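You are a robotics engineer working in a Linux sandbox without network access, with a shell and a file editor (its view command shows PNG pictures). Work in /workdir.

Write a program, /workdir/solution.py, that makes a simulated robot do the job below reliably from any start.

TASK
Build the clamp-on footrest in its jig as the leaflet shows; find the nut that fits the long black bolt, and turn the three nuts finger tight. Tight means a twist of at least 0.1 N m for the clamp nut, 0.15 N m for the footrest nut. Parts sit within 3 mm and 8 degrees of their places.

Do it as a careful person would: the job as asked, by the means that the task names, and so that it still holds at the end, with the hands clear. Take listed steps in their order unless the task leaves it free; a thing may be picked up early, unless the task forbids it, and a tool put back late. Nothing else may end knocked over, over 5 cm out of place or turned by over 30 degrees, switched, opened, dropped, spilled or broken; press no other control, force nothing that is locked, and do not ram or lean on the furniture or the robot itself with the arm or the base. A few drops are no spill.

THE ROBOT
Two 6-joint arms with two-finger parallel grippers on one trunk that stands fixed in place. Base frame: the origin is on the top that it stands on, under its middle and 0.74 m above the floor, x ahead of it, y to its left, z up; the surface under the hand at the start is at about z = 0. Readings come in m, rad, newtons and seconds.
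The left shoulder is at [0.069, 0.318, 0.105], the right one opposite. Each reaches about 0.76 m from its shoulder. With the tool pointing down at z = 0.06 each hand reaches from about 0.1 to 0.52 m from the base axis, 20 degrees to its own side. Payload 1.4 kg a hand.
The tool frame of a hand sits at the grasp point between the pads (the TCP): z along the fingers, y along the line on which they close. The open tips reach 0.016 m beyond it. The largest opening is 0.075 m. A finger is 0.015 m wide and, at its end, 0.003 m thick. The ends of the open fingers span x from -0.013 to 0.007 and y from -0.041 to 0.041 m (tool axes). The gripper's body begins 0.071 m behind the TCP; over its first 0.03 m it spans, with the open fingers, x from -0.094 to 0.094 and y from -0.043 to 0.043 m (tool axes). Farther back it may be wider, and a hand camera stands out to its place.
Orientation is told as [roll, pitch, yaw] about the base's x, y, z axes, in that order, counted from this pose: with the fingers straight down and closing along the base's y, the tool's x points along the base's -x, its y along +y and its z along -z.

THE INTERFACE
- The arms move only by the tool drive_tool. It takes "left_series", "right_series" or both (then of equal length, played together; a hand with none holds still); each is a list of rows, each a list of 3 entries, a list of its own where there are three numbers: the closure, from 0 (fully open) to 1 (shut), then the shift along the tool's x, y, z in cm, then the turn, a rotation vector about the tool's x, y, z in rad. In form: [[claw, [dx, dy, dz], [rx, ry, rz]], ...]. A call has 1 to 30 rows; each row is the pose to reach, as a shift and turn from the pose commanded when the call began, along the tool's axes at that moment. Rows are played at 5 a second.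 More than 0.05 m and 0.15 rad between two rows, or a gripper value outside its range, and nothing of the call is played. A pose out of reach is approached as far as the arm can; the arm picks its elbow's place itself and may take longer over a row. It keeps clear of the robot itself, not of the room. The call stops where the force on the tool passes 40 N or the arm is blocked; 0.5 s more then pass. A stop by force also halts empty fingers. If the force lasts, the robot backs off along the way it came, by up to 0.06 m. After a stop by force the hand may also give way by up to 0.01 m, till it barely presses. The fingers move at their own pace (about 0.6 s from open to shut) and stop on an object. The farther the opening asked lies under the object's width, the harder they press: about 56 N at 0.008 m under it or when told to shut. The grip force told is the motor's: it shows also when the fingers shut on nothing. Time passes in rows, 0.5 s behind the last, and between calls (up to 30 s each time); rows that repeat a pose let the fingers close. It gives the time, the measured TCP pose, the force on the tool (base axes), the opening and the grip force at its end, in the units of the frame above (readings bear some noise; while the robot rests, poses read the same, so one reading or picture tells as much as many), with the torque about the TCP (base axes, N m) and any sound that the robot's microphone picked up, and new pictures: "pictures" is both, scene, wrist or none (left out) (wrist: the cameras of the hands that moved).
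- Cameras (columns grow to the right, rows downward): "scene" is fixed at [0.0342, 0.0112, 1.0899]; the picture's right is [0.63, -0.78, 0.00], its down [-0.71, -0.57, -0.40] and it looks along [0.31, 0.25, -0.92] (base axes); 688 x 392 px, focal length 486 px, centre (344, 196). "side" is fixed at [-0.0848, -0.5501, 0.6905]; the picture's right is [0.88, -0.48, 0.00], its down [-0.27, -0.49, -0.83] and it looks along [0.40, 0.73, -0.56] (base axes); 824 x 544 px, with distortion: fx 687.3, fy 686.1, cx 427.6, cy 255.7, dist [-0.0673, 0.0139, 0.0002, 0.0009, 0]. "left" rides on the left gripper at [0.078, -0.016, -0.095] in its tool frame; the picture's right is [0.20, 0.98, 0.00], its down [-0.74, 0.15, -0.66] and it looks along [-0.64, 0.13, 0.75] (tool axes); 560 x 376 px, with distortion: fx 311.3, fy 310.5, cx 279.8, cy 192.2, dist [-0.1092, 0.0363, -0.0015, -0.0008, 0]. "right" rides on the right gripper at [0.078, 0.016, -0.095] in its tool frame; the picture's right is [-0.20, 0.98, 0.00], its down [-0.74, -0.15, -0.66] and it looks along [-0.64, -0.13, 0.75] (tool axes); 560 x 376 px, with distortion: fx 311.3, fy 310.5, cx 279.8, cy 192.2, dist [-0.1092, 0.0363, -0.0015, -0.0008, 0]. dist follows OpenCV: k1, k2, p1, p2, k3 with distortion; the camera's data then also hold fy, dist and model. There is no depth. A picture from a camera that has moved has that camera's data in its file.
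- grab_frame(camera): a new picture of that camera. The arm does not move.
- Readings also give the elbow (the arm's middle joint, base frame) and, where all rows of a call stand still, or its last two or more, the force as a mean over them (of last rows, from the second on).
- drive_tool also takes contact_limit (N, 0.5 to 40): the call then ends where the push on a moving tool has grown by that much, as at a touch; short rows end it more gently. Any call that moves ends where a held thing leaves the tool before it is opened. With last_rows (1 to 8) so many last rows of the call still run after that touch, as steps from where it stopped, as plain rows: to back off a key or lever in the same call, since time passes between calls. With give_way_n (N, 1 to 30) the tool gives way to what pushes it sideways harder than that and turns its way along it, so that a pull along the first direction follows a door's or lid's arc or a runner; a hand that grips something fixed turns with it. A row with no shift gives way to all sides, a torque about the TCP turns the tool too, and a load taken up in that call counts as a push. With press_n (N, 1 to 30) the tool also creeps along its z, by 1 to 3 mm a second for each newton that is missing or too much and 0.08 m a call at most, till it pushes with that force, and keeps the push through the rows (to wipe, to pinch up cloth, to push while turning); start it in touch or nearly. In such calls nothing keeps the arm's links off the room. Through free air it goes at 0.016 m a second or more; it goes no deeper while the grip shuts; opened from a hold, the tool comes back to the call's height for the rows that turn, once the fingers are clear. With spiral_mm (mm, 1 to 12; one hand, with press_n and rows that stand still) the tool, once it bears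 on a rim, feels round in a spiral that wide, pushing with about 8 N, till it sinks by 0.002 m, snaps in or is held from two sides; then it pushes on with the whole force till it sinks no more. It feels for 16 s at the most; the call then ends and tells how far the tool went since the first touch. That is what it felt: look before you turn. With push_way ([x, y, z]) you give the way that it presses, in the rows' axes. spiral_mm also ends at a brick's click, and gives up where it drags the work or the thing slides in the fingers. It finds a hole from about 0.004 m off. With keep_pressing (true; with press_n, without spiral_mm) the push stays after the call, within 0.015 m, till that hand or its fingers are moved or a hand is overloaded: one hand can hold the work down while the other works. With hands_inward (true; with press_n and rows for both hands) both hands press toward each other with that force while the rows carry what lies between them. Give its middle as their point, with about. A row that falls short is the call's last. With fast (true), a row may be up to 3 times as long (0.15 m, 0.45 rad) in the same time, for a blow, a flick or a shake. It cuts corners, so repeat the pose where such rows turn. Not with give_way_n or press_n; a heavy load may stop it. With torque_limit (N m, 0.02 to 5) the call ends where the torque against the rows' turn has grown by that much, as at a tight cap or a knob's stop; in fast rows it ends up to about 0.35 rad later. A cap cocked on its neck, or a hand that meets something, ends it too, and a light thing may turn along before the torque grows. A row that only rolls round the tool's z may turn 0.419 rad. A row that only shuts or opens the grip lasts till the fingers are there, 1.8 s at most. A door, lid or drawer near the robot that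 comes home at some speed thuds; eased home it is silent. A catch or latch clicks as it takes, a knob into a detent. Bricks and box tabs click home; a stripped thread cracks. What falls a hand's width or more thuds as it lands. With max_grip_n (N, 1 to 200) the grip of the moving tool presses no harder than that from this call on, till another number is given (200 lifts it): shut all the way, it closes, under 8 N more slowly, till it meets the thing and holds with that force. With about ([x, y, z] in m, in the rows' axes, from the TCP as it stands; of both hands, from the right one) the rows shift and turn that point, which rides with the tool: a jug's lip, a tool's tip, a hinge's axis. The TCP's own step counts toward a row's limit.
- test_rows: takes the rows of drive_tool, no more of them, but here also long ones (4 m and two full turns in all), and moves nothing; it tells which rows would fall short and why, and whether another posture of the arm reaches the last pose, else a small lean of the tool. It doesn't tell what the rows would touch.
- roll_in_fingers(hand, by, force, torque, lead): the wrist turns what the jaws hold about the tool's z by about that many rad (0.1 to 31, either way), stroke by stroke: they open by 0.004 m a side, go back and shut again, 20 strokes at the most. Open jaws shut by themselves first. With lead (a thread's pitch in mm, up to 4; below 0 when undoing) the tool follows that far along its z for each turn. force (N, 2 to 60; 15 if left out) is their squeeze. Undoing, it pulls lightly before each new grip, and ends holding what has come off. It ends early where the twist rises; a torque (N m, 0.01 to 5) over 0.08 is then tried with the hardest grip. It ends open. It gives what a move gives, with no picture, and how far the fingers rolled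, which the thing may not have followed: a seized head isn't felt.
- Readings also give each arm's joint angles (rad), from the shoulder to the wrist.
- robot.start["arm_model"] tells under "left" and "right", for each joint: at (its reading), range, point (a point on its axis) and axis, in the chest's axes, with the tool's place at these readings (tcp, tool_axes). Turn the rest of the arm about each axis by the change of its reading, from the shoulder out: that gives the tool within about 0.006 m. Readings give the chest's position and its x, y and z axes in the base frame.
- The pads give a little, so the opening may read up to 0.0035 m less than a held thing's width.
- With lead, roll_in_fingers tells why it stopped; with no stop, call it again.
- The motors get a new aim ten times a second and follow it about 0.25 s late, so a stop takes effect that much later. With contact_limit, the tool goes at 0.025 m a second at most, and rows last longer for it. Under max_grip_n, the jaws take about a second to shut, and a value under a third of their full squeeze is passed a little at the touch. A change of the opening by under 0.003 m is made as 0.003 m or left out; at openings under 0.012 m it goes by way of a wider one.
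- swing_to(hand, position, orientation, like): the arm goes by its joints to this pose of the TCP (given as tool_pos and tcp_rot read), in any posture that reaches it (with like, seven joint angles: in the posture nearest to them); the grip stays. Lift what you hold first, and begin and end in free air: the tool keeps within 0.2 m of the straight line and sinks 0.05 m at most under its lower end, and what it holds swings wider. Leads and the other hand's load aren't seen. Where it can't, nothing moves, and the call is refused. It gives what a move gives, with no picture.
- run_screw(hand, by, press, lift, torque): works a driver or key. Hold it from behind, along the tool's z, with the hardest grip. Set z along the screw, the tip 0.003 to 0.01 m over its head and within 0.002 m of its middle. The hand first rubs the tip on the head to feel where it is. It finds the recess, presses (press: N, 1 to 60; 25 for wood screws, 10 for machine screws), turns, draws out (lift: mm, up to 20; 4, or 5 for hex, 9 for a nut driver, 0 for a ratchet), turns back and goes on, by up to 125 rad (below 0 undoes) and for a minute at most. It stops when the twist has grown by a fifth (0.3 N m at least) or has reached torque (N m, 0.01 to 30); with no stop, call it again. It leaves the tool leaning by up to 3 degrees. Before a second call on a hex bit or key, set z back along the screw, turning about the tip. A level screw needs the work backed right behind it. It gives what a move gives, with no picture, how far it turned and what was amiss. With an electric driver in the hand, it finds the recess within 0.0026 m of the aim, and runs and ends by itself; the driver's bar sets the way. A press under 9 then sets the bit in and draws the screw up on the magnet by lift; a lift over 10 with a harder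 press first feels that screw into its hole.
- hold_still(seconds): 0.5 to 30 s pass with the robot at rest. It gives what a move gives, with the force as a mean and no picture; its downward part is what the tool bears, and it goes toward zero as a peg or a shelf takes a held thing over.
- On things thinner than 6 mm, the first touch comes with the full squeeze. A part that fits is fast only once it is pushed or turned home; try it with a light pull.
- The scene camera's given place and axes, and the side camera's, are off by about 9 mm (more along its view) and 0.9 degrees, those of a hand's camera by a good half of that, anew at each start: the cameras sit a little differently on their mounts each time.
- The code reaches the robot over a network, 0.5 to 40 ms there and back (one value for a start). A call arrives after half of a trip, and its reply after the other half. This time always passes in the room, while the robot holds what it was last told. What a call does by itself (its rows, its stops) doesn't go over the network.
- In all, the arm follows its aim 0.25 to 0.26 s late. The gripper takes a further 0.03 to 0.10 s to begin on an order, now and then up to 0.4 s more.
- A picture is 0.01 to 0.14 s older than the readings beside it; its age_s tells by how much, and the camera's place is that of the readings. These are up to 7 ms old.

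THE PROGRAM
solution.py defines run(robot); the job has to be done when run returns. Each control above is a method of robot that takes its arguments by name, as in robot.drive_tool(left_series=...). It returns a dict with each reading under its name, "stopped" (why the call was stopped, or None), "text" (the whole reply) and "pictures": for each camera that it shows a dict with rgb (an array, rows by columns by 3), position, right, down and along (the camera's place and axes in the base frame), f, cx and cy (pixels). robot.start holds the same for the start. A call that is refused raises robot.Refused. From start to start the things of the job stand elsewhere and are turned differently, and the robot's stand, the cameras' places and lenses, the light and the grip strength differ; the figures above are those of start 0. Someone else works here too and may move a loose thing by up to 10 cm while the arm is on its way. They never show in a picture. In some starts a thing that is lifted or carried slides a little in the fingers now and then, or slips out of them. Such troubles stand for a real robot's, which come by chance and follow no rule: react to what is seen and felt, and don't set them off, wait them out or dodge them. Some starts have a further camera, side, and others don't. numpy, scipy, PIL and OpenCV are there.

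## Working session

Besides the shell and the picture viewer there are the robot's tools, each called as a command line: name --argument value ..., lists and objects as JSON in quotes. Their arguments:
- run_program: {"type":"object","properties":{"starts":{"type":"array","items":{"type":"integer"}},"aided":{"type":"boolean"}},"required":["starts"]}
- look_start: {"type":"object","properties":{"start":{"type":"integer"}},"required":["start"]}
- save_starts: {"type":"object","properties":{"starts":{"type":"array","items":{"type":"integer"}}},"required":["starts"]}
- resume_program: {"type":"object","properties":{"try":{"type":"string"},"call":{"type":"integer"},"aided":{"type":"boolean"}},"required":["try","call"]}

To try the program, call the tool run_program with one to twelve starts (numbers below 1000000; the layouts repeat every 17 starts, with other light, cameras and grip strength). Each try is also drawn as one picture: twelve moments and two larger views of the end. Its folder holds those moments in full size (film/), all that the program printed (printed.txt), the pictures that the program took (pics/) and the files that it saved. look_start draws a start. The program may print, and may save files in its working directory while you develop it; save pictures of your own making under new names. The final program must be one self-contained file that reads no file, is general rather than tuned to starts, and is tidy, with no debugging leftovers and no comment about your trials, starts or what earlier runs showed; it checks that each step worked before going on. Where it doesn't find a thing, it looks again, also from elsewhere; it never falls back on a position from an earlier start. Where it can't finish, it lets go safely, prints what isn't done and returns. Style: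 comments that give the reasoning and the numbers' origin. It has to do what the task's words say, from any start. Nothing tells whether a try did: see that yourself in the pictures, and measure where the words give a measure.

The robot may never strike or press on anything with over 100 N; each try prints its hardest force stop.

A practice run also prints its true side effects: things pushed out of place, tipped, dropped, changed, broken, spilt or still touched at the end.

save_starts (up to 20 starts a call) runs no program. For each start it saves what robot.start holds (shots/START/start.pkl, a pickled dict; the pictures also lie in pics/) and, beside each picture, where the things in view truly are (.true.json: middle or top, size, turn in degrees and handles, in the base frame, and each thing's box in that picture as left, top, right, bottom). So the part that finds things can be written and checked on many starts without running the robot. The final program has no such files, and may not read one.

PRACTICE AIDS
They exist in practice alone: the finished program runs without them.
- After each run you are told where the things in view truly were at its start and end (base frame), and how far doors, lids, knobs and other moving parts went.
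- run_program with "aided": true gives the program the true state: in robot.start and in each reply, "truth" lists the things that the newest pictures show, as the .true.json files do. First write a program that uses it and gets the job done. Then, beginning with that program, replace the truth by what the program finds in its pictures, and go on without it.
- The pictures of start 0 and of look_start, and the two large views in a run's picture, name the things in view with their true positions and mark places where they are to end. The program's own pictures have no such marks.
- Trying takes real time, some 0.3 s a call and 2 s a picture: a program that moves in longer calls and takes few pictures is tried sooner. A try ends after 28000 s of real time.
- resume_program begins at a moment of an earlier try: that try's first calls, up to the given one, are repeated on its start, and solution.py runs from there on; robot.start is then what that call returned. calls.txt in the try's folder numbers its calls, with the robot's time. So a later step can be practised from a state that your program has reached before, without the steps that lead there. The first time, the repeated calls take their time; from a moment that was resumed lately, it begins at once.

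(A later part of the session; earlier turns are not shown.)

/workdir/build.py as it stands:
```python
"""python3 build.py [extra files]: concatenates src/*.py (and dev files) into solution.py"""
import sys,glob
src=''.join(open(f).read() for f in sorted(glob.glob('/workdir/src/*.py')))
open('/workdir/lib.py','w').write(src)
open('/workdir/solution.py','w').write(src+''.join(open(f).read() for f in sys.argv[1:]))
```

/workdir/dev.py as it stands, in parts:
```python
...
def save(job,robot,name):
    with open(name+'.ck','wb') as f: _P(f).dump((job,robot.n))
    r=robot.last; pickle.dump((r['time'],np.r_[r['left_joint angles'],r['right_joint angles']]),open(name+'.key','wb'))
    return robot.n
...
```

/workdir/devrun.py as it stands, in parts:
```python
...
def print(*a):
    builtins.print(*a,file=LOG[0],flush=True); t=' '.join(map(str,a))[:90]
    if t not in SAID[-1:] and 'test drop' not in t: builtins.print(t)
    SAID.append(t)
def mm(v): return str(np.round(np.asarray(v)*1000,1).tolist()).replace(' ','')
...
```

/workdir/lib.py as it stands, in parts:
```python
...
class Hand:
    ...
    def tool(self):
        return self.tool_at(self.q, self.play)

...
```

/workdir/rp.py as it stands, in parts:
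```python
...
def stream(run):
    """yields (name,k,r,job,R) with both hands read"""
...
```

View /workdir/runs/035_start144/film.png

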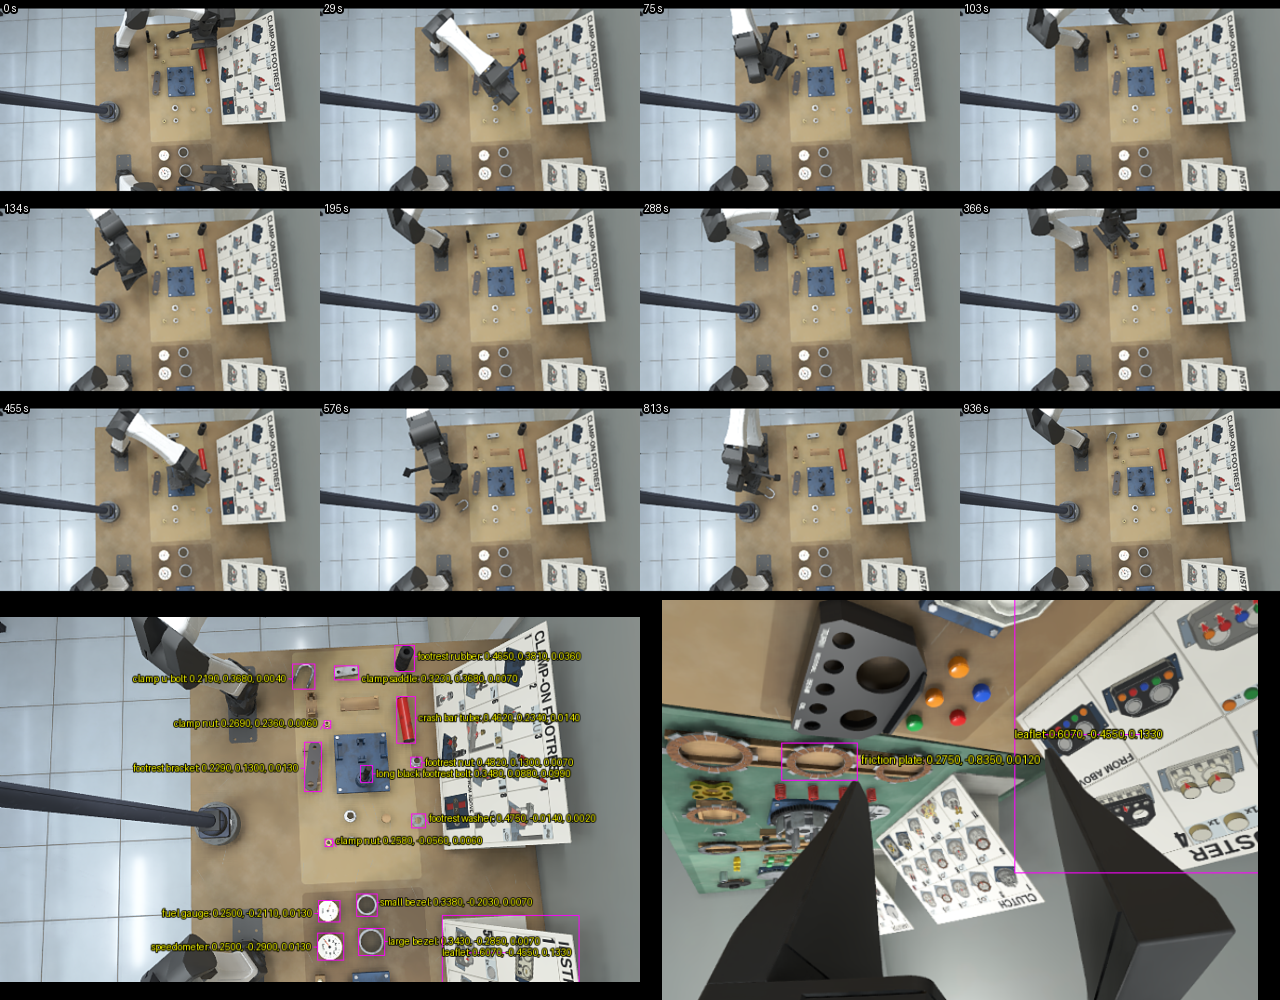

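```bash
cd /workdir; grep -n "passed its limit\|stopped" runs/035_start144/calls.txt | head; cat rp.py | head -60; sed -n 1,5p runs/035_start144/calls.txt | cut -c1-200; ls runs/035_start144/pics | tail -22
```

```text
# offline replay of the sights
from offl import *
import re,os
N={'clamp u-bolt':'U-bolt','long black footrest bolt':'bolt','crash bar tube':'tube','clamp saddle':'saddle','footrest bracket':'bracket','footrest rubber':'rubber','footrest washer':'washer','clamp nut':'clamp nut','footrest nut':'footrest nut'}
class Rob:
    def __init__(s): s.pics={}; s.n=0; s.notes=[]
    def grab_frame(s,camera): return s.pics[camera]
    def note(s,tag,**k): s.notes.append(k)
lib.note=lambda *a,**k: None
lib.mm=lambda v: str(np.round(np.asarray(v)*1000,1).tolist()).replace(' ','')
def load_job(run):
    ck=run[5:]+'/s0'
    if not os.path.exists(run+'/s0.ck'): ck=re.search(r'resumed (\S+)',open(run+'/printed.txt').read())[1]
    R=Rob(); job=dev.restore(ck,R,vars(lib)); job.hand.other,job.helper.other=job.helper,job.hand
    return job,R
def stream(run):
    """yields (name,k,r,job,R) with both hands read"""
    job,R=load_job(run); f=open(run+'/log.pkl','rb')
    while True:
        try: n,k,r=pickle.load(f)
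        except EOFError: return
        if 'left_joint angles' in r:
            for h in job.hands: h.read(r)
        if n=='grab_frame': R.pics[k['camera']]=r; R.last=r
        yield n,k,r,job,R
def true_of(run,job,r,kind,near):
    J=truth(int(run.split('start')[1]))[1]; G=job.jig.T@inv(pose(J))
    tr=[(apply(G,np.array([t['centre']]))[0],t) for t in r.get('truth',[]) if N.get(t['name'])==kind]
    return min(tr,key=lambda p:norm(p[0]-near)) if tr else (np.full(3,np.nan),{'tilt':-1})
def replay(run,kinds=None):
    """runs Job.sight anew on each logged sight; yields (kind,first,old pose,new note,truth)"""
    first=True
    for n,k,r,job,R in stream(run):
        if n=='note:over': first=True
        if n=='note:sight2' and (not kinds or k['part'][0] in kinds):
            kind=k['part'][0]; h=job.hand
            if first:
                h.held=Thing(kind,k['before']); h.held_width=h.width; h.error=job.helper.error=np.eye(4)
                if kind=='rubber': h.held.shape=rubber_shape(h.width/MM,range(9,64,9))
            th=[Thing(a,T) for a,T in k['things'] if a!='jig']; job.seated=th
            job.sight(th[-1] if k['onto'] else None,k.get('touching',False)); new=R.notes[-1]
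            yield kind,first,k,new,true_of(run,job,R.last,kind,Thing(kind,k['part'][1]).centre),job,R
            first=False
if __name__=='__main__':
    for run in sorted(glob.glob('runs/'+sys.argv[1]+'*')):
        line=''; E=[]
        for kind,first,k,new,(c,t),job,R in replay(run,sys.argv[2:]):
            if first: print(line[:200]) if line else 0; line=run[-2:]+' %-5s'%kind[:5]
            T=new['part'][1]; e=(Thing(kind,T).centre-c)*1000; E.append([*e,np.degrees(tilt_of(T))-t['tilt']])
            line+=' %.0f,%.0f,%.0f/%.0f'%(*(np.round(e)+0.),round(E[-1][3])+0.)
        print(line[:200]); print('mean',np.nanmean(E,0),'std',np.nanstd(E,0))
def draw2(k,R,rad=.06,size=300,off=(0,0,0)):
    out=[]; part=Thing(*k['part']); oth=[Thing(a,T,JIG if a=='jig' else None) for a,T in k['things']]
    for side,C in zip(('left','right'),k['cameras']):
        out.append(draw_sight(dict(k,camera=C,view=C),R.pics[side],rad,size,part.centre-part.T[:3,3]+off))
    return out
1 0.8 s swing_to
2 4.9 s drive_tool
3 4.9 s grab_frame
4 5.7 s swing_to
5 9.4 s drive_tool
388_left.json
388_left.png
395_left.json
395_left.png
400_left.json
400_left.png
407_left.json
407_left.png
410_left.json
410_left.png
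417_left.json
417_left.png
420_left.json
420_left.png
427_left.json
427_left.png
430_left.json
430_left.png
438_left.json
438_left.png
441_left.json
441_left.png
```

```bash
cd /workdir; python3 build.py >/dev/null; cat > t53.py <<'E'
from rp import *
i=0
for n,k,r,job,R in stream('runs/035_start144'):
    if n.startswith('note'): continue
    i+=1
    if 384<=i<=402:
        h=job.hand
        u=[t for t in r.get('truth',[]) if 'u-bolt' in t['name']]
        print(i,n,len(k.get('left_series',[])),lib.mm(h.tool[:3,3]),np.round(h.tool[:3,2],2),r.get('left_force'),r.get('left_width'),(r.get('stopped') or '')[:30],[(t['centre'],t.get('tilt')) for t in u], h.aim_known)
E
python3 t53.py; python3 - <<'E'
from PIL import Image
ims=[Image.open('/workdir/runs/035_start144/pics/%s_left.png'%n) for n in (388,395,400,407)]
W=Image.new('RGB',(1120,752))
for i,m in enumerate(ims): W.paste(m,(560*(i%2),376*(i//2)))
W.save('/workdir/v/a.png')
E
```

```text
384 drive_tool 7 [216.2,387.5,70.4] [ 0.23  0.79 -0.57] [-0.6, -1.2, 1.7] 0.0445  [([0.222, 0.403, 0.059], 2)] True
385 grab_frame 0 [216.2,387.5,70.4] [ 0.23  0.79 -0.57] None None  [([0.222, 0.403, 0.059], 2)] True
386 drive_tool 7 [216.5,388.0,66.2] [ 0.22  0.8  -0.56] [-13.7, -10.9, 28.8] 0.0445  [([0.222, 0.403, 0.057], 3)] True
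387 drive_tool 14 [218.1,387.5,70.3] [ 0.23  0.81 -0.54] [0.6, -0.2, 4.4] 0.0445 stopped in row 13 (left hand): [([0.224, 0.402, 0.06], 5)] True
388 drive_tool 0 [218.1,387.4,70.4] [ 0.23  0.81 -0.53] [-1.8, 0.9, 3.7] 0.0445  [([0.224, 0.402, 0.06], 5)] True
389 drive_tool 2 [218.1,387.4,70.4] [ 0.23  0.81 -0.53] [-1.9, -0.4, 4.1] 0.0445  [([0.224, 0.402, 0.06], 5)] True
390 swing_to 0 [218.3,387.3,70.4] [ 0.24  0.81 -0.53] [0.2, -0.3, 0.7] 0.0445  [([0.224, 0.402, 0.06], 5)] True
391 drive_tool 7 [220.2,386.2,90.4] [ 0.24  0.81 -0.54] [-0.1, -2.5, -3.7] 0.0445  [([0.226, 0.401, 0.08], 4)] True
392 grab_frame 0 [220.2,386.2,90.4] [ 0.24  0.81 -0.54] None None  [([0.226, 0.401, 0.08], 4)] True
393 test_rows 22 [220.2,386.2,90.4] [ 0.24  0.81 -0.54] None None  [([0.226, 0.401, 0.08], 4)] True
394 drive_tool 7 [217.2,386.8,70.4] [ 0.22  0.79 -0.57] [0.4, -1.0, 0.8] 0.0445  [([0.222, 0.402, 0.059], 2)] True
395 grab_frame 0 [217.2,386.8,70.4] [ 0.22  0.79 -0.57] None None  [([0.222, 0.402, 0.059], 2)] True
396 drive_tool 7 [216.6,387.5,65.6] [ 0.22  0.8  -0.56] [-10.4, -10.0, 26.6] 0.0445  [([0.222, 0.402, 0.056], 3)] True
397 drive_tool 13 [216.5,387.2,66.9] [ 0.23  0.81 -0.54] [-14.9, -12.6, 34.4] 0.0445  [([0.224, 0.401, 0.059], 4)] True
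398 drive_tool 2 [215.5,387.3,71.4] [ 0.23  0.82 -0.53] [1.1, 1.7, 1.6] 0.0518 stopped in row 1 (left hand):  [([0.218, 0.367, 0.016], 110)] True
399 drive_tool 0 [215.6,387.1,71.5] [ 0.23  0.82 -0.53] [-1.9, 0.2, 6.3] 0.051  [([0.219, 0.368, 0.004], 90)] True
400 drive_tool 2 [215.6,387.2,70.6] [ 0.23  0.82 -0.53] [-0.3, -0.4, 1.3] 0.0  [([0.219, 0.368, 0.004], 90)] True
401 drive_tool 2 [207.1,390.4,73.3] [ 0.19  0.83 -0.52] [-6.4, -6.2, 6.3] 0.0538  [([0.219, 0.368, 0.004], 90)] True
402 swing_to 0 [206.6,390.9,74.7] [ 0.19  0.84 -0.51] [-2.2, -1.6, 3.6] 0.0543  [([0.219, 0.368, 0.004], 90)] True
```

View /workdir/v/a.png

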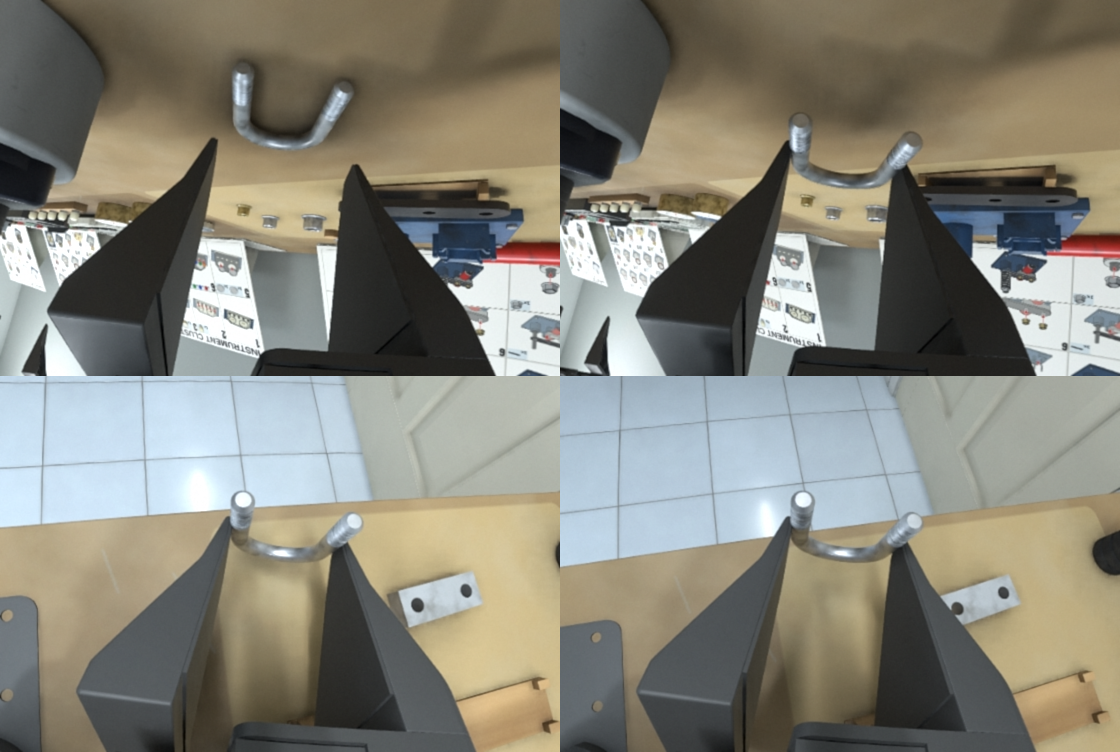

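```bash
cd /workdir; grep -n "BLOCKS\|block" src/*.py | cut -c1-190; sed -n '/^def find_block/,/^def /p' src/h_find.py; sed -n '/def clearance/,/    def [a-z_]*(/p' src/f_plan.py; python3 - <<'E'
from PIL import Image
im=Image.open('/workdir/runs/035_start144/film.png'); print(im.size)
im.crop((260,640,400,780)).resize((840,840),Image.LANCZOS).save('/workdir/v/a.png')
E
ls runs/035_start144/film
```

```text
src/b_shapes.py:130:    """A block with a notch for the tube in its underside."""
src/b_shapes.py:182:    "puck": Shape([cylinder(10, 0, 10)]),               # the wooden blocks under the bracket and the washer
src/h_find.py:14:BLOCKS = {"bracket": "rest", "washer": "puck"}
src/h_find.py:29:    """The ways in which a part may be laid out: level, and some of them on a block or half off it."""
src/h_find.py:33:    return level + [resting(kind, lift=0.01)] * (kind in BLOCKS) + [resting(kind, turn) for turn in turns.get(kind, [])]
src/h_find.py:345:def find_block(thing, yaw, views, others):
src/h_find.py:346:    """The block that a thing lies on, leans on or lies beside, which stands square to the jig; or None."""
src/h_find.py:347:    shape, best, flat = SHAPES[BLOCKS[thing.kind]], None, thing.T[2, 3] < 2 * MM
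src/h_find.py:349:        block = Thing(BLOCKS[thing.kind], pose(thing.centre * (1, 1, 0) + shift) @ about("z", yaw))
src/h_find.py:350:        if overlap(block, thing, (-18 if flat else -8) * MM) and not (flat and overlap(block, thing, 2.5 * MM)):
src/h_find.py:351:            block.T, block.score = scan(block, views, square(5 * MM, 1 * MM), others=[thing, *others])
src/h_find.py:352:            if block.score > (best.score if best else 0.35 if flat else 0.25):
src/h_find.py:353:                best = best if any(overlap(block, other) for other in others) else block
src/j_work.py:180:        if thing.kind in BLOCKS and not self.loose(BLOCKS[thing.kind]):
src/j_work.py:181:            bench.things += filter(None, [find_block(thing, yaw_of(self.jig.T) + PI / 2, views, others)])
src/j_work.py:182:            note(" block", [(round(b.score, 2), mm((inv(self.jig.T) @ b.T)[:2, 3])) for b in self.loose(BLOCKS[thing.kind])])
src/j_work.py:305:        if tilt_of(lying) > 0.1:        # a part that leans on its block falls flat when it is put down so
def find_block(thing, yaw, views, others):
    """The block that a thing lies on, leans on or lies beside, which stands square to the jig; or None."""
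    shape, best, flat = SHAPES[BLOCKS[thing.kind]], None, thing.T[2, 3] < 2 * MM
    for shift in square(thing.shape.radius + shape.radius + 10 * MM, 10 * MM):
        block = Thing(BLOCKS[thing.kind], pose(thing.centre * (1, 1, 0) + shift) @ about("z", yaw))
        if overlap(block, thing, (-18 if flat else -8) * MM) and not (flat and overlap(block, thing, 2.5 * MM)):
            block.T, block.score = scan(block, views, square(5 * MM, 1 * MM), others=[thing, *others])
            if block.score > (best.score if best else 0.35 if flat else 0.25):
                best = best if any(overlap(block, other) for other in others) else block
    return best


def threaded(thing, rod):
    def clearance(self, hand, q, opening=None, held=None, skip=(), floor=0.0):
        """How far the arm, gripper and held thing keep from everything else, up to 2 cm.

        q is a stack of joint angles, and floor a height, or one for each.
        """
        q = np.atleast_2d(q)
        out = np.full(len(q), -1.0)
        ok = hand.arm.room(q) > -0.01
        if not ok.any():
            return out
        gripper, radii, arm, thick = hand.balls(q[ok], hand.width if opening is None else opening)
        tool = hand.tool_at(q[ok])
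        gap = np.minimum(0.5 * (hand.own_gap(q[ok]) + 0.007 - self.wary), 0.02)      # counted short, as it is known less well
        if held:
            load = apply(tool @ held.T, held.shape.points[::max(1, len(held.shape.points) // 150)])
            gripper, radii = np.concatenate([gripper, load], 1), np.r_[radii, np.zeros(load.shape[1])]
            gap = np.minimum(gap, np.where(load[..., 2] < 0.16, norm(load[..., :2] - hand.arm.base, axis=2), 1).min(1) - 0.045)
        gap = np.minimum(gap, (gripper[..., 2] - radii).min(1) - np.broadcast_to(floor, len(q))[ok])
        gap = np.minimum(gap, arm[:, 3:, 2].min(1) - thick - min(np.max(floor), 0.11))
        points = np.concatenate([gripper, arm], 1)
        radii = np.r_[radii, np.full(arm.shape[1], thick)]
        gap = np.minimum(gap, self.apart(hand, q[ok]) - 0.02 - self.wary)
        if hand is self.hands[0]:
            gap[q[ok, 1] > max(self.lean, hand.q[1] + 0.01)] = 0
        # Only postures whose gripper or arm comes near a thing are looked at closely.
        hull = np.concatenate([apply(tool, np.array([[0, 0, -0.04]])), arm], 1)
        for thing in self.fixed + self.leaflets + self.things:
            back = inv(thing.T)
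            rough = thing.shape.distance(apply(back, hull.reshape(-1, 3)), 0.16).reshape(len(hull), -1)
            near = (rough[:, 0] < 0.16) | (rough.min(1) < thick + 0.02)
            if near.any() and thing not in skip:
                local = apply(back, points[near].reshape(-1, 3))
                big = np.tile(radii > 0.0051, near.sum())
                distance = np.empty(len(local))
                distance[big] = thing.shape.distance(local[big], 0.02 + thick)
                distance[~big] = thing.shape.distance(local[~big], 0.025)
                gap[near] = np.minimum(gap[near], (distance.reshape(near.sum(), -1) - radii).min(1))
        out[ok] = gap
        return out

    def apart(self, hand, q, other_q=None):
(1280, 1000)
00_0s.png
01_29s.png
02_75s.png
03_103s.png
04_134s.png
05_195s.png
06_288s.png
07_366s.png
08_455s.png
09_576s.png
10_813s.png
11_936s.png
```

View /workdir/v/a.png

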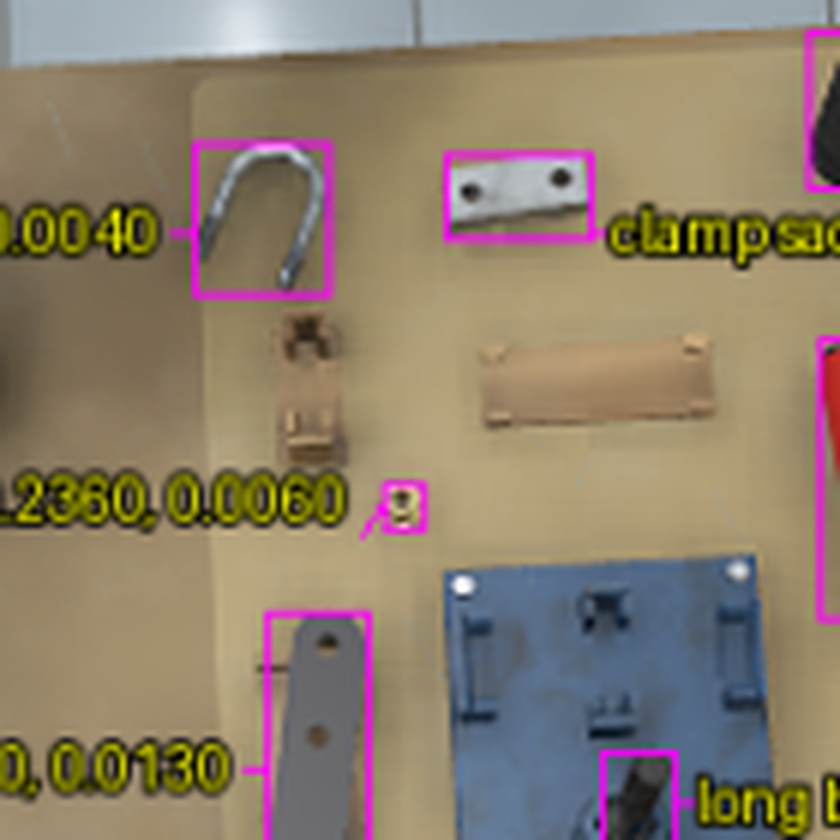

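```bash
cd /workdir; cat src/i_grip.py; sed -n 1,60p src/h_find.py
```

```text
# ---------------------------------------------------------------------------------- grips

# For each kind: the grips' places along its x, turns about its z (at 0 the fingers close along its y)
# and widths; the heights of the fingertips over its origin; and how much of the pads lies on it.
GRIPS = {
    "bolt": ([(0, yaw, 12) for yaw in (0, 15, 30, 45)], (45, 60, 75, 88), 12),
    "U-bolt": ([(0, 90, 46)], (36, 44), 12),
    "tube": ([(x, 0, 28) for x in (-28, -22, 22, 28)], (-6,), 11),
    "saddle": ([(-19, 0, 22.2), (19, 0, 22.2), (0, 0, 22.2), (0, 90, 58.2)], (3, 6), 10),
    "bracket": ([(x, yaw, 30) for x in range(-44, 29, 9) for yaw in (0, 180)], (-3, 0.5), 6),
    "rubber": ([(0, 0, 34)], (20, 32, 45, 56), 12),
    "washer": ([(0, 0, 32)], (0.3,), 3),
    "clamp nut": ([(0, 0, 12.9)], (5.5,), 6),
    "footrest nut": ([(0, 0, 19)], (6,), 8),
}
PAD = np.array([(x, 0, z) for z in np.arange(-10, 14.51, 0.25) for x in np.arange(-30, 6.31, 0.35)]) * MM
PAD = PAD[FINGER.distance(PAD, 0.01) < 1e-6]
SQUEEZE = {"rubber": 14}        # in newtons, where it is not to be the hardest
GAP = 5 * MM            # between each open finger and the part
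LIFT = np.array([0, 5, 20, 35]) * MM    # the way up from the table that has to be free


def leaning_grips(places, band):
    """The tool's poses, the widths and the costs of grips at some places, each with its width and cost.

    A place is a pose between the fingertips, and the pads hold on for a band above it. A grip may
    lean about the line on which the fingers close: the wrist cannot hold the tool upright high
    over the table, and the gripper has to keep clear of the long bolt.
    """
    found = []
    for pitch in np.arange(-1.2, 1.21, 0.1):
        leaning = about("y", pitch) @ DOWN
        pad = apply(leaning, PAD)
        lowest = pad[:, 2].min()
        middle = pad[pad[:, 2] < lowest + band, 0].mean()
        found += [(place @ pose((-middle, 0, -lowest)) @ leaning, width, cost + (pitch + 0.1) ** 2)
                  for place, width, cost in places]
    return [np.array(column) for column in zip(*found)]


@functools.cache
def grips(kind):
    """All grips on a kind, in its own frame. Far from its middle, a part's weight twists it in the fingers."""
    places, heights, band = GRIPS[kind]
    return leaning_grips([(pose((x * MM, 0, height * MM)) @ about("z", np.radians(yaw)), width * MM,
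                           (x / 80) ** 2 + 0.3 * (0 < height < 1))
                          for (x, yaw, width), height in itertools.product(places, heights)], band * MM)


def rough_grips(thing):
    """Grips that only serve to put a part elsewhere, however it lies; in its own frame.

    The fingers close level and low. They may start from beside the part, and draw it away from what is near.
    """
    is_round, places = LOOKS[thing.kind][1] < 2 and abs(thing.T[2, 2]) > 0.99, []
    for back in inv(thing.T) @ thing.place @ about("z", [0, PI / 2] if thing.kind == "saddle" else [0]):
        points = apply(inv(back), thing.shape.points)
        for x in [0] if is_round else np.linspace(-0.3, 0.3, 5) * np.ptp(points[:, 0]):
            y, z = points[abs(points[:, 0] - x) < 6 * MM, 1:].T
            middle = (y.min() + y.max()) / 2
            height = z[abs(y - middle) > np.ptp(y) / 2 - 0.3 * MM].min()
            T = back @ pose((x, middle, max(height - 6 * MM, 0.7 * MM + max(z.min(), 0) * thing.perched)))
            places += [(T @ up(rise) @ about("z", yaw), np.ptp(y), (x / 0.08) ** 2 + 100 * rise)
                       for yaw in np.arange(0, 6.2, PI / 12 if is_round else PI) for rise in (0, 2 * MM)[:1 + thing.perched]]
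    T, widths, costs = leaning_grips(places, 8 * MM)
    body = thing.shape.distance(apply(T, BODY_BALLS[:, :3]).reshape(-1, 3), 0.04).reshape(len(T), -1)
    keep = (body - BODY_BALLS[:, 3]).min(1) > 2 * MM
    aside = np.outer((0, -0.5, 0.5, -1, 1), (OPEN - widths[keep]) / 2 - GAP)
    return ((T[keep] @ pose(np.multiply.outer(aside, (0, 1, 0)))).reshape(-1, 4, 4),
            (widths[keep] + 2 * abs(aside)).ravel(), (costs[keep] + 25 * abs(aside)).ravel())


def twins(kind):
    """The turns about its z that leave a part as it is."""
    return about("z", np.arange(0, 2 * PI - 0.01, LOOKS[kind][1] or PI / 12))


def raised(poses, heights):
    """For each pose, the way straight up from it."""
    return up(heights) @ poses[:, None]


def own_width(thing, grip, width):
    """A thing's width in a grip, which may start from beside it."""
    return width - 2 * abs(apply(inv(grip), thing.shape.centre[None])[0, 1])


def lifted(hand, thing, poses):
    """The ways up from the table for a thing at these poses, its own or twins of that; slant by slant.

    Only next to the arm's base is there a need to slant. A thing that leans is gripped aslant,
    where the lower finger rides on the table till it has closed.
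    """
    tilt = tilt_of(thing.T)
    sunk = (GAP + 4 * MM) * np.sin(tilt) - apply(thing.T, thing.shape.corners)[:, 2].min()
    slants = SLANTS if norm(thing.centre[:2] - hand.arm.base) < 0.12 else SLANTS[:1]
    heights = np.r_[0, np.linspace(5 * MM, thing.lift, int(thing.lift / 0.02) + 2)]
    ways = way_up(heights, slants)[:, None] @ up(max(sunk, 0) * (thing.kind == "bracket" and tilt < 1)) @ poses[:, None]
    return ways.reshape(-1, len(heights), 4, 4)


def plan_grip(bench, hand, choices, ends, thing=None, spurned=()):
    """The best of these grips for a part that has to go along one of the ways given for each end of its trip.

    Each end is a stack of ways, and each way a stack of the part's poses, from where it rests.
    thing is the part, if it has yet to be taken, and spurned lists poses of the tool that have failed.
    Returns the cost, the grip's pose and width, and which way to take at each end; or None.
    """
    T, widths, costs = choices
    paths, rough = [], []
    for ways in ends:
        tools = ways[:, None] @ T[:, None]
        paths.append(hand.solve(tools))
        x, y, z, height = np.moveaxis(tools[:, :, 0, 2], -1, 0)
        tips = height + TIP * z - 5 * MM * abs(x) - (widths / 2 + GAP) * abs(y)
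        room = hand.arm.room(paths[-1]).min(2) * (tips > 0)
        rough.append(np.where(room > 0.03, 2 * ramp(room, 0.25, 0) ** 2, np.inf))
        gap = hand.own_gap(paths[-1][room > 0.03]).min(1)
        rough[-1][room > 0.03] += np.where(gap > -3 * MM, np.maximum(1.4 - gap / 0.013, 0) ** 2, np.inf)
        for failed in spurned:      # it is the same with the fingers' places changed
            off = inv(failed) @ tools[:, :, 0]
            turn = 2 - abs(off[..., 1, 1]) - off[..., 2, 2]
            rough[-1] += 2 * np.exp(-(norm(off[..., :3, 3], axis=-1) / 0.012) ** 2 - turn / 0.1)
    bounds = costs + sum(cost.min(0) for cost in rough)
    best = None
    for j in np.argsort(bounds):
        if bounds[j] >= (best[0] - 0.05 if best else np.inf):
            break
        total, chosen = costs[j], []
        for q, cost in zip(paths, rough):
            ways = np.flatnonzero(np.isfinite(cost[:, j]))
            gap = bench.clearance(hand, q[ways, j].reshape(-1, 6), widths[j] + 2 * GAP).reshape(len(ways), -1)
            # Where the part rests, the fingertips are meant to be close to what it rests on.
            least = gap[:, 1:].min(1)
            if thing and not chosen and own_width(thing, T[j], widths[j]) < widths[j] - GAP:
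                for opening in np.linspace(own_width(thing, T[j], widths[j]), widths[j], 3):     # they close a long way
                    gap[:, 0] = np.minimum(gap[:, 0], bench.clearance(hand, q[ways, j, 0], opening, skip=[thing]))
            cost = np.where((gap[:, 0] > 0) & (least > 1.5 * MM), cost[ways, j] + 3 * ramp(least, 4.5 * MM, 0) ** 2, np.inf)
            limit = best[0] if best else np.inf
            k = next((k for k in np.argsort(cost) if total + cost[k] < limit and hand.allowed(q[ways[k], j])), None)
            if k is None:
                break
            total += cost[k]
            chosen.append(ways[k])
        else:
            best = total, T[j], widths[j], chosen
    return best


def still_gripped(part, tool, width, shifts):
    """Those of the shifts that leave some of a held part between the pads."""
    pad = apply(tool, PAD[::37] + (0, width / 2, 0))
    distance = part.shape.distance(apply(inv(part.T), (pad - shifts[:, None]).reshape(-1, 3)), 0.01)
    return shifts[(distance.reshape(len(shifts), -1).min(1) < 2.5 * MM) | (norm(shifts, axis=1) < 2 * MM)]


def between_pads(part, views, tool, width, others, touching):
    """The pose of a held part, which may have slid and swung between the pads; only upward if it touches something."""
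    pads = tool @ up(0.008)

    def shown(T):
        return sum(len(view.edges(part.shape, inv(view.T) @ T)[0]) for view in views) + 1

    def refined(T):
        """A pose in which less of the part shows fits more easily by chance, and counts less."""
        trial = Thing(part.kind, T, part.shape)
        trial.T = locate(trial, views, [2 * MM, 0.3 * MM, 2 * MM, 0.01, 0.04, 0.015], (5, 4, 3, 2, 2), others, pads)
        return trial.T, scan(trial, views, np.zeros((1, 3)))[1] * min(shown(trial.T) / shown(part.T) / 0.8, 1)

    def merit(trial):
        """Scores vary by 0.05 or so. Only a clearly better fit proves a slide, and small slides are the likelier."""
        slide = norm(apply(trial[0], part.shape.points) - apply(part.T, part.shape.points), axis=1).mean()
        return trial[1] - 0.08 * ramp(slide, 3 * MM, 7 * MM) - 3 * slide

    shifts = grid(np.arange(-30, 30.1, 1.2), [0], np.arange(-18, 30.1, 1.2)) @ tool[:3, :3].T * MM
    shifts = still_gripped(part, tool, width, shifts[shifts[:, 2] > (-2 * MM if touching else -1)])
    swings = inv(part.T) @ pads @ about("y", np.arange(-0.45, 0.46, 0.03)) @ inv(pads) @ part.T
    rough = [scan(part, views, shifts, [swing], slack=1.2 * MM) for swing in swings]
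    return max([refined(T) for T in [part.T] + [T for T, _ in sorted(rough, key=merit)[-5:]]], key=merit)[0]


# ---------------------------------------------------------------------------------- finding parts

DARK, GREY, RED, BRASS, PAPER, BARE = range(6)
SILVER_NUTS = ("footrest nut", "oversize nut", "undersize nut")
# For each kind: its colour, and the turn about its z after which it looks the same (0: any).
LOOKS = {"bolt": (DARK, PI / 3), "U-bolt": (GREY, PI), "tube": (RED, PI), "saddle": (GREY, PI),
         "bracket": (DARK, 2 * PI), "rubber": (DARK, 0), "washer": (GREY, 0), "clamp nut": (BRASS, PI / 3),
         "puck": (BRASS, 0), "leaflet": (PAPER, 2 * PI), **{kind: (GREY, PI / 3) for kind in SILVER_NUTS}}
# How well each kind's edges usually fit from near. What fits less than two thirds as well is something else.
FITS = {"bolt": 0.7, "U-bolt": 0.53, "tube": 0.8, "saddle": 0.72, "bracket": 0.72, "rubber": 0.8, "washer": 0.83,
        "clamp nut": 0.46, "puck": 0.5, **{kind: 0.62 for kind in SILVER_NUTS}}
BLOCKS = {"bracket": "rest", "washer": "puck"}


def resting(kind, turn=np.eye(4), lift=0):
    """The pose of a part, so turned, with its middle over the origin and its lowest point at this height."""
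    x, y, _ = turn[:3, :3] @ SHAPES[kind].centre
    return pose((-x, -y, lift - apply(turn, SHAPES[kind].corners)[:, 2].min())) @ turn


def lying_of(thing):
    """The resting pose with a thing's present tilt."""
    return resting(thing.kind, pose(turn=turn_of(inv(thing.place) @ thing.T)))


def laid_out(kind):
    """The ways in which a part may be laid out: level, and some of them on a block or half off it."""
    turns = {"bracket": [about("x", s * a) for s in (-1, 1) for a in (0.35, 0.48, 0.6)] + [*about("y", (-0.1, 0.1))],
             "washer": [about("z", yaw) @ about("x", a) for yaw in np.arange(0, 2 * PI, PI / 4) for a in (0.35, 0.55)]}
    level = [resting(kind, lift=0.003 * (kind == "U-bolt"))]        # that one stands in a holder
    return level + [resting(kind, lift=0.01)] * (kind in BLOCKS) + [resting(kind, turn) for turn in turns.get(kind, [])]


def fallen(kind):
    """The ways in which a part may lie after a fall, with its length along x: on its side, and upside down."""
    if "nut" in kind:       # on its flange's rim and the top of a flat
        side = resting(kind, about("y", PI / 2 + 0.27) @ about("z", PI / 6))
        return [*(about("z", np.arange(0, 2 * PI, PI / 6)) @ side), resting(kind, about("y", PI))]
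    side = {"bolt": about("y", PI / 2 + 0.035) @ about("z", PI / 6), "U-bolt": about("y", PI / 2) @ about("z", PI / 2),
            "rubber": about("y", PI / 2), "saddle": about("x", PI / 2), "bracket": about("x", PI / 2)}.get(kind)
    upturned = [resting(kind, about("x", PI))] * (kind == "saddle")
    return [] if side is None else [*(about("z", (0, PI)) @ resting(kind, side)), *upturned]


def righted(kind, lying):
    """The resting poses in which a part that has fallen over may be put down, to get it upright.

    Near the table the gripper can lean by 0.7 rad either way. That is enough for a squat part, which falls
    the rest of the way by itself, and is turned twice if it is upside down. The bracket only has to topple.
    """
    turn = {"saddle": 1.3, "clamp nut": 1.3, "footrest nut": 1.3, "bracket": 0.6}.get(kind)
    if not turn or tilt_of(lying) < 1:
        return [resting(kind)]
    axis = np.cross(lying[:3, 2], (0, 0, 1))
    axis = unit(axis) if norm(axis) > 0.3 else lying[:3, 0 if kind == "saddle" else 1]
    return [resting(kind, pose(turn=turn * axis) @ pose(turn=turn_of(lying)))]
```

```bash
cd /workdir; sed -n 95,207p src/b_shapes.py; for s in 137 150; do echo == $s; grep -v "^ sight\|^  miss" runs/035_start$s/notes.txt | cut -c1-150 | tail -n +5 | grep -n -B7 -A2 "Trouble" | cut -c1-150 | head -90; done
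```

```text
            k = near[((points[near] - centre) ** 2).sum(1) < (radius + within) ** 2]
            out[k] = np.minimum(out[k], (points[k] @ planes[:, :3].T + planes[:, 3]).max(1))
        return out


# The sizes below were measured on the parts with the calibrated hand camera. Each part has its
# origin in the middle of its underside and its length along x; the tube's is in its middle.
LEG = 19                # half the distance between the U-bolt's legs
U_Y, POST_Y = 27.5, -44.5       # where the U-bolt and the long bolt stand in the jig
LEG_TOP, BOLT_TOP = 72.3, 151.5         # and how high they reach there
PLATE = 11.8 * MM       # the thickness of the jig's plate
BRACKET_HOLES = ((4.5, -45.5), (4.5, -7.5), (7.4, 45.5))


def jig_shape():
    solids = [box(-63.7, 63.7, -72.15, 72.15, 0, 11.8), cylinder(17.9, 11.8, 46.5, y=POST_Y, n=32),
              cylinder(18, 46.5, 54, y=POST_Y, n=6)]
    for s in (-1, 1):
        solids += [box(s * 58.4, s * 60.9, U_Y - 20, U_Y + 20, 11.8, 34),                 # a cradle's end
                   box(-8.9, 8.9, U_Y + s * 25.4, U_Y + s * 29, 11.8, 36)]                # a fork's back
        for t in (-1, 1):
            solids += [box(s * 46.1, s * 58.4, U_Y + t * 14.5, U_Y + t * 20, 11.8, 33.2),  # their sides
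                       box(s * 4.3, s * 8.9, U_Y + t * 15.5, U_Y + t * 25.4, 11.8, 33.1),
                       cylinder(4.3, 11.8, 15.1, s * 56, t * 64.5, 6)]                     # a screw
    return Shape(solids, [ring(12.86, 54, y=POST_Y, n=6)], step=2.5)


def u_bolt_shape():
    rings = [apply(about("y", a), ring(4, 0, x=LEG, n=16)) + (0, 0, 23) for a in np.linspace(0, PI, 11)]
    return Shape([cylinder(4, 60, 61, s * LEG, n=16) for s in (-1, 1)],
                 smooth=[cylinder(4, 23, 60, s * LEG, n=16) for s in (-1, 1)]
                 + [np.vstack(pair) for pair in zip(rings, rings[1:])])


def saddle_shape():
    """A block with a notch for the tube in its underside."""
    end = np.array([(x, y, z) for x, z in ((4, 14), (4, 6.3), (12.5, 0), (29.1, 0), (29.1, 14)) for y in (-11.1, 11.1)])
    return Shape([end, end * (-1, 1, 1), box(-4, 4, -11.1, 11.1, 6.3, 14)],
                 [ring(4.35, z, s * LEG) for s in (-1, 1) for z in (0, 14)], flush=True)


def rubber_shape(width=34, grooves=()):
    """It squashes to the width between the fingers."""
    squash = (1, width / 34, 1)
    return Shape([np.vstack([cylinder(16.9, 1.5, 70.5, n=32), cylinder(14.2, 0, 72, n=32)]) * squash],
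                 [ring(6.8, 72) * squash], grooves=[ring(16.9, z, n=32) * squash for z in grooves])


def nut_shape(flange, corner, hole, height):
    return Shape([cylinder(flange, 0, 1.8), cylinder(corner, 1.8, height, n=6)], [ring(hole, z) for z in (0, height)], step=0.8)


def finger_shape():
    """The finger on the tool's +y side, with its inner face at y = 0: (z, back edge, thickness)."""
    cuts = [(14.5, -6, 2.7), (3, -14.8, 4.7), (-17, -33, 9.5), (-37, -51, 17.5), (-55, -80, 25), (-68, -94, 25)]
    layers = [box(back, 6.3, 0, thick, z, z)[::2] for z, back, thick in cuts]
    return Shape([np.vstack(pair) for pair in zip(layers, layers[1:])])


def open_fingers_outline():
    """The open fingers' outline as their camera sees it: each one's outer front and inner back edge."""
    front = [(6.2, 22.4, -48.2), (6.3, 15.9, -32.7), (6.4, 8.5, -15.5), (6, 7, -9.4), (6.4, 4.5, 3.2), (6, 3, 13.1)]
    back = [(5, 0, 14.5), (-6.1, -0.1, 13.5), (-8.8, -0.2, 10.1), (-18.2, -0.1, 0), (-28.9, 0.7, -11.9),
            (-40.8, 1.5, -25), (-51.3, 2.2, -36.7)]
    lines = [np.add(line, (0, 37.5, 0)) * (1, s, 1) for line in (front, back) for s in (-1, 1)]
    return Shape([box(-94, -84, -10, 10, -90, -71)], lines=lines, step=2)


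JIG = jig_shape()
FINGER = finger_shape()
OPEN_FINGERS = open_fingers_outline()
WALL = Shape([box(0, 100, -1000, 1000, 0, 900)], step=100)
TIP = 14.5 * MM         # how far the fingertips reach beyond the TCP
SHAPES = {
    "bolt": Shape([cylinder(11, 0, 7.5, n=6), cylinder(6, 7.5, 105)]),
    "U-bolt": u_bolt_shape(),
    "tube": Shape([cylinder(r, -half, half, n=32)[:, [2, 0, 1]] for r, half in ((14, 52), (13.9, 55))]),
    "saddle": saddle_shape(),
    "bracket": Shape([np.vstack([cylinder(15, 0, 6, s * 45.5) for s in (-1, 1)])],
                     [ring(r, z, x) for r, x in BRACKET_HOLES for z in (0, 6)]),
    "rubber": rubber_shape(),
    "washer": Shape([cylinder(16, 0, 3, n=32)], [ring(7.5, 3)]),
    "clamp nut": nut_shape(8.9, 7.45, 4.3, 11),
    "footrest nut": nut_shape(13, 11, 7, 14),           # M12, as the long bolt is
    "oversize nut": nut_shape(15, 12.8, 8.4, 15),
    "undersize nut": nut_shape(11.5, 9.5, 6.2, 13),
    "rest": Shape([box(-39, 39, -21.2, 21.2, 0, 2.8)] + [box(s * 39, s * 44.5, -21.2, 21.2, 0, 10) for s in (-1, 1)]),
    "puck": Shape([cylinder(10, 0, 10)]),               # the wooden blocks under the bracket and the washer
    # A3 card that leans back at 63 degrees; its origin is in the middle of its front edge.
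    "leaflet": Shape([np.array([(x, y, z) for x, z in ((0, 0), (135, 265), (193, 0)) for y in (-210, 210)], float)], step=6),
}


class Thing:
    """A shape at a pose."""

    def __init__(self, kind, T, shape=None):
        self.kind, self.T, self.shape = kind, T, shape or SHAPES[kind]
        self.score = 0          # how well it fits the pictures
        self.rests = None       # of a loose thing: the ways in which it may be lying
        self.rest = np.eye(4)   # and the one in which it does
        self.perched = False    # whether it has fallen on something, and so may have any height and tilt
        self.lift = 35 * MM     # how far it has to go straight up to be free
        self.sure = False       # whether it has been seen from near

    @property
    def centre(self):
        return apply(self.T, self.shape.centre[None])[0]

    @property
    def place(self):
        """The level pose on the table under its middle."""
        return pose(self.centre * (1, 1, 0)) @ about("z", yaw_of(self.T @ inv(self.rest)))
== 137
10-checkpoint 1 call 147
11-inspect U-bolt 3 [0.58] U-bolt [233.3,585.6,3.0] 0.0  
12-U-bolt plan 0.00 pitch -0.1 [-0.0,-2.6,59.0] slant 0
13- over 0.57 [0.5,0.5,0.0]
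14- at [0.3,0.6,-0.6] 47.0 [-0.2, -0.6, 1.0]
15- held 0.54 0.54 -4.0 -4.0
16-DROP U-bolt 1.0 [347.7,460.1,64.6] jig [-0.8,27.9]
17:Trouble: test drop
18-TROUBLE dropped at [346.0,460.4,123.0]
19- seated U-bolt -0.00 [-3.2,-1.4,-3.4] tilt 0.00
--
57-inspect bracket 3 [0.77] bracket [233.3,436.3,10.0] 0.0  
58- block [(np.float64(0.29), '[-119.8,-1.9]')]
59-bracket plan 0.34 pitch -0.4 [-13.4,-0.0,12.7] slant 0
60- over 0.83 [-0.5,0.5,0.0]
61- at [0.4,0.4,-0.1] 6.9 [-0.5, 0.9, 2.0]
62- held 0.84 0.81 0.0 -0.5
63-DROP bracket 0.5 [305.7,442.1,151.3] jig [-42.7,9.6]
64:Trouble: test drop
65-TROUBLE dropped at [305.2,455.6,164.3]
66- seated bracket 0.21 [-0.9,-1.1,22.3] tilt 0.02
--
111-  in False [-0.4,-1.7,0.0] [-0.9,1.9,-4.6]
112-  caught [-1.0,-3.5,3.0] 0 [-0.8, 0.5, 4.8]
113-  caught [-0.8,-3.9,3.0] 1 [0.6, -0.1, 5.5]
114-  in False [1.1,1.3,0.0] [-0.2,2.8,-4.1]
115-  caught [1.6,-1.8,3.4] 0 [0.9, 3.0, 6.4]
116-  caught [1.7,-1.6,3.1] 1 [1.2, 4.6, 6.8]
117-  in False [-1.5,-0.7,0.0] [-1.6,2.8,-4.1]
118:Trouble: the clamp nut does not go in
119- held 0.37 0.36 0.0 -1.5
120-put down clamp nut [355.6,199.0,-0.0] 0.0
--
140- held 0.47 0.47 -1.0 -1.0
141-  caught [0.1,0.0,5.7] 0 [2.0, 2.8, 5.7]
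142-  caught [0.1,0.1,4.9] 1 [-1.4, -0.1, 6.8]
143-  in False [0.0,0.0,0.0] [-1.4,-0.2,-4.8]
144-  caught [2.0,3.9,6.4] 0 [-3.9, -2.0, 1.1]
145-  caught [2.3,3.3,5.9] 1 [1.4, 1.4, 7.2]
146-  in False [0.0,0.0,0.0] [-2.0,-2.2,-9.3]
147:Trouble: the left hand has come down on something
148- held 0.39 0.39 -0.5 -0.5
149-put down clamp nut [186.3,240.3,-0.0] 0.0
--
156- held 0.45 0.45 -1.0 -1.0
157-  caught [-2.4,-1.3,2.5] 0 [2.2, 1.0, 4.0]
158-  caught [-2.4,-1.2,1.9] 1 [0.9, -1.0, 5.5]
159-  in False [0.0,0.0,0.0] [-2.4,-1.9,-3.1]
160-  caught [0.6,0.4,2.9] 0 [1.0, 1.3, 7.4]
161-  caught [0.5,0.4,2.7] 1 [1.4, 1.9, 7.4]
162-  in False [0.0,0.0,0.0] [0.5,-0.7,-5.0]
163:Trouble: a straight move is out of reach
164- held 0.38 0.38 -3.0 -3.0
165-put down clamp nut [179.5,543.4,4.0] 0.0
--
171- over 0.41 [0.5,1.0,0.0]
172- at [0.2,0.4,-0.2] 5.5 [0.1, 0.7, 1.9]
173- held 0.48 0.48 -2.0 -2.0
174-  in True [0.0,0.0,0.0] [2.0,1.3,-3.5]
175-  caught [-2.2,1.8,5.2] 0 [-4.9, -2.6, 1.7]
176-  caught [-1.9,1.0,4.7] 1 [-0.6, 0.4, 6.2]
177-  in False [0.0,0.0,0.0] [1.8,-2.1,-1.6]
178:Trouble: the left hand has come down on something
179- held 0.15 0.41 -4.0 -17.5
180-put down clamp nut [179.5,543.4,0.0] 0.0
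--
191-checkpoint 7 call 1340
192-inspect rubber 3 [0.83] rubber [406.6,653.9,-0.0] 0.0  
193-rubber plan 0.09 pitch -0.3 [-3.5,0.0,35.6] slant 0
194- over 0.78 [-1.0,-1.5,0.0]
195- at [0.4,0.5,-0.3] 19.9 [3.1, 3.3, 1.7]
196- held 0.39 0.35 0.5 -6.5
197-DROP rubber 0.0 [408.4,648.5,33.1] jig [58.3,216.9]
198:Trouble: test drop
199- held 0.27 0.49 -4.0 -35.5
200-put down rubber [179.5,543.4,0.0] 0.0
--
215-  caught [6.4,0.6,4.2] 2 [1.7, 0.0, 4.4]
216-  caught [13.1,1.8,9.2] 0 [3.8, -0.2, 7.7]
217-  caught [13.5,2.0,9.0] 1 [2.8, -0.7, 6.4]
218-  caught [13.1,1.7,9.2] 2 [1.8, -0.6, 6.2]
219- down 0 [15.0,-3.2,11.3] [-5.7,-49.1,-1.0] [0.9, 0.1, 6.1]
220- seated rubber 0.11 [0.1,-3.1,10.7] tilt 0.00
221- seated rubber 0.09 [2.1,2.4,-0.8] tilt 0.01
222:Trouble: the rubber is not in its seat
223- seated rubber 0.07 [-2.3,-1.9,67.1] tilt 0.00
224- seated rubber 0.05 [2.9,-0.0,59.3] tilt 0.00
== 150
25- held 0.70 0.70 -2.0 -2.0
26-inspect tube 3 [0.84] tube [137.3,45.0,14.0] 0.0  
27-tube plan 0.08 pitch -0.1 [19.5,0.0,9.0] slant 0
28- over 0.9 [1.0,-1.5,0.0]
29- at [0.3,0.1,0.4] 8.0 [-0.2, 1.5, 1.5]
30- held 0.82 0.82 1.5 -0.5
31-DROP tube 1.0 [348.3,260.1,115.7] jig [0.4,28.0]
32:Trouble: test drop
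33-TROUBLE dropped at [367.8,260.1,124.9]
34- seated tube 0.82 [-0.6,-0.3,0.1] tilt 0.00
--
55-checkpoint 5 call 404
56-inspect clamp nut 3 [0.57 0.42] clamp nut [115.4,164.0,0.0] 0.0  
57-clamp nut plan 0.04 pitch 0.1 [-0.3,0.0,20.5] slant 0
58- over 0.54 [-0.5,0.0,0.0]
59- at [-0.0,-0.3,-0.8] 5.5 [-0.8, 1.0, -1.1]
60- held 0.56 0.56 -3.5 -3.5
61-DROP clamp nut 0.85 [337.0,225.9,125.9] jig [-11.0,-6.2]
62:Trouble: test drop
63-TROUBLE dropped at [336.9,225.9,145.7]
64- seated clamp nut 0.20 [2.0,-2.1,-3.2] tilt 0.00
--
77- nut on [1.2,6.8,71.2,1000.0] 6
78- seated clamp nut 0.59 [0.8,0.5,6.3] tilt 0.01
79-checkpoint 6 call 535
80-seek clamp nut 0.14 7 [('[337.3,229.2,66.8]', 0.67, 'P'), ('[311.9,396.6,5.5]', 0.39, ''), ('[394.0,373.2,5.5]', 0.37, '')]
81-inspect clamp nut 5 [0.68 0.51] clamp nut [337.2,229.4,62.1] 0.01 P 
82-clamp nut plan 1.29 pitch -1.1 [-7.2,0.0,17.5] slant 0
83- over 0.38 [-0.5,-1.0,0.0]
84:Trouble: the clamp nut has moved
85- seated clamp nut 0.57 [0.5,0.3,6.7] tilt 0.00
86-inspect clamp nut 5 [0.7  0.46] clamp nut [337.2,229.5,62.2] 0.02 P 
--
114-  caught [6.1,-3.8,4.6] 1 [1.6, -0.4, 1.6]
115-  caught [11.4,-8.3,7.8] 0 [2.2, -0.8, 3.8]
116-  caught [12.1,-7.4,6.9] 1 [0.5, -1.5, 3.1]
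117-  caught [11.7,-7.4,6.2] 2 [2.5, -2.9, 4.1]
118- down 0 [16.2,-3.1,6.9] [-16.5,-68.3,-7.3] [1.7, -2.2, 4.0]
119- seated rubber 0.06 [-0.8,-2.0,-0.3] tilt 0.00
120- seated rubber 0.08 [2.8,1.6,2.8] tilt 0.01
121:Trouble: the rubber is not in its seat
122- seated rubber 0.07 [-2.2,-2.2,60.0] tilt 0.00
123- seated rubber 0.01 [1.2,2.5,-3.3] tilt 0.00
--
148-inspect washer 3 [0.86 0.36 0.4  0.35] washer [389.5,44.1,0.0] 0.0  
149- block []
150-washer plan 0.34 pitch -0.3 [-1.5,0.0,15.9] slant 0
151- over 0.9 [-0.5,0.0,0.0]
152- at [-0.2,1.3,1.1] 0.2 [-1.3, -1.2, 4.4]
153- held 0.69 0.67 0.5 -0.5
154-DROP washer 0.0 [389.6,46.5,39.6] jig [41.3,-185.7]
155:Trouble: test drop
156-TROUBLE dropped at [390.4,48.5,57.0]
157-inspect footrest nut 3 [0.41 0.68 0.46 0.58] footrest nut [448.8,68.2,0.0] 0.0  
```

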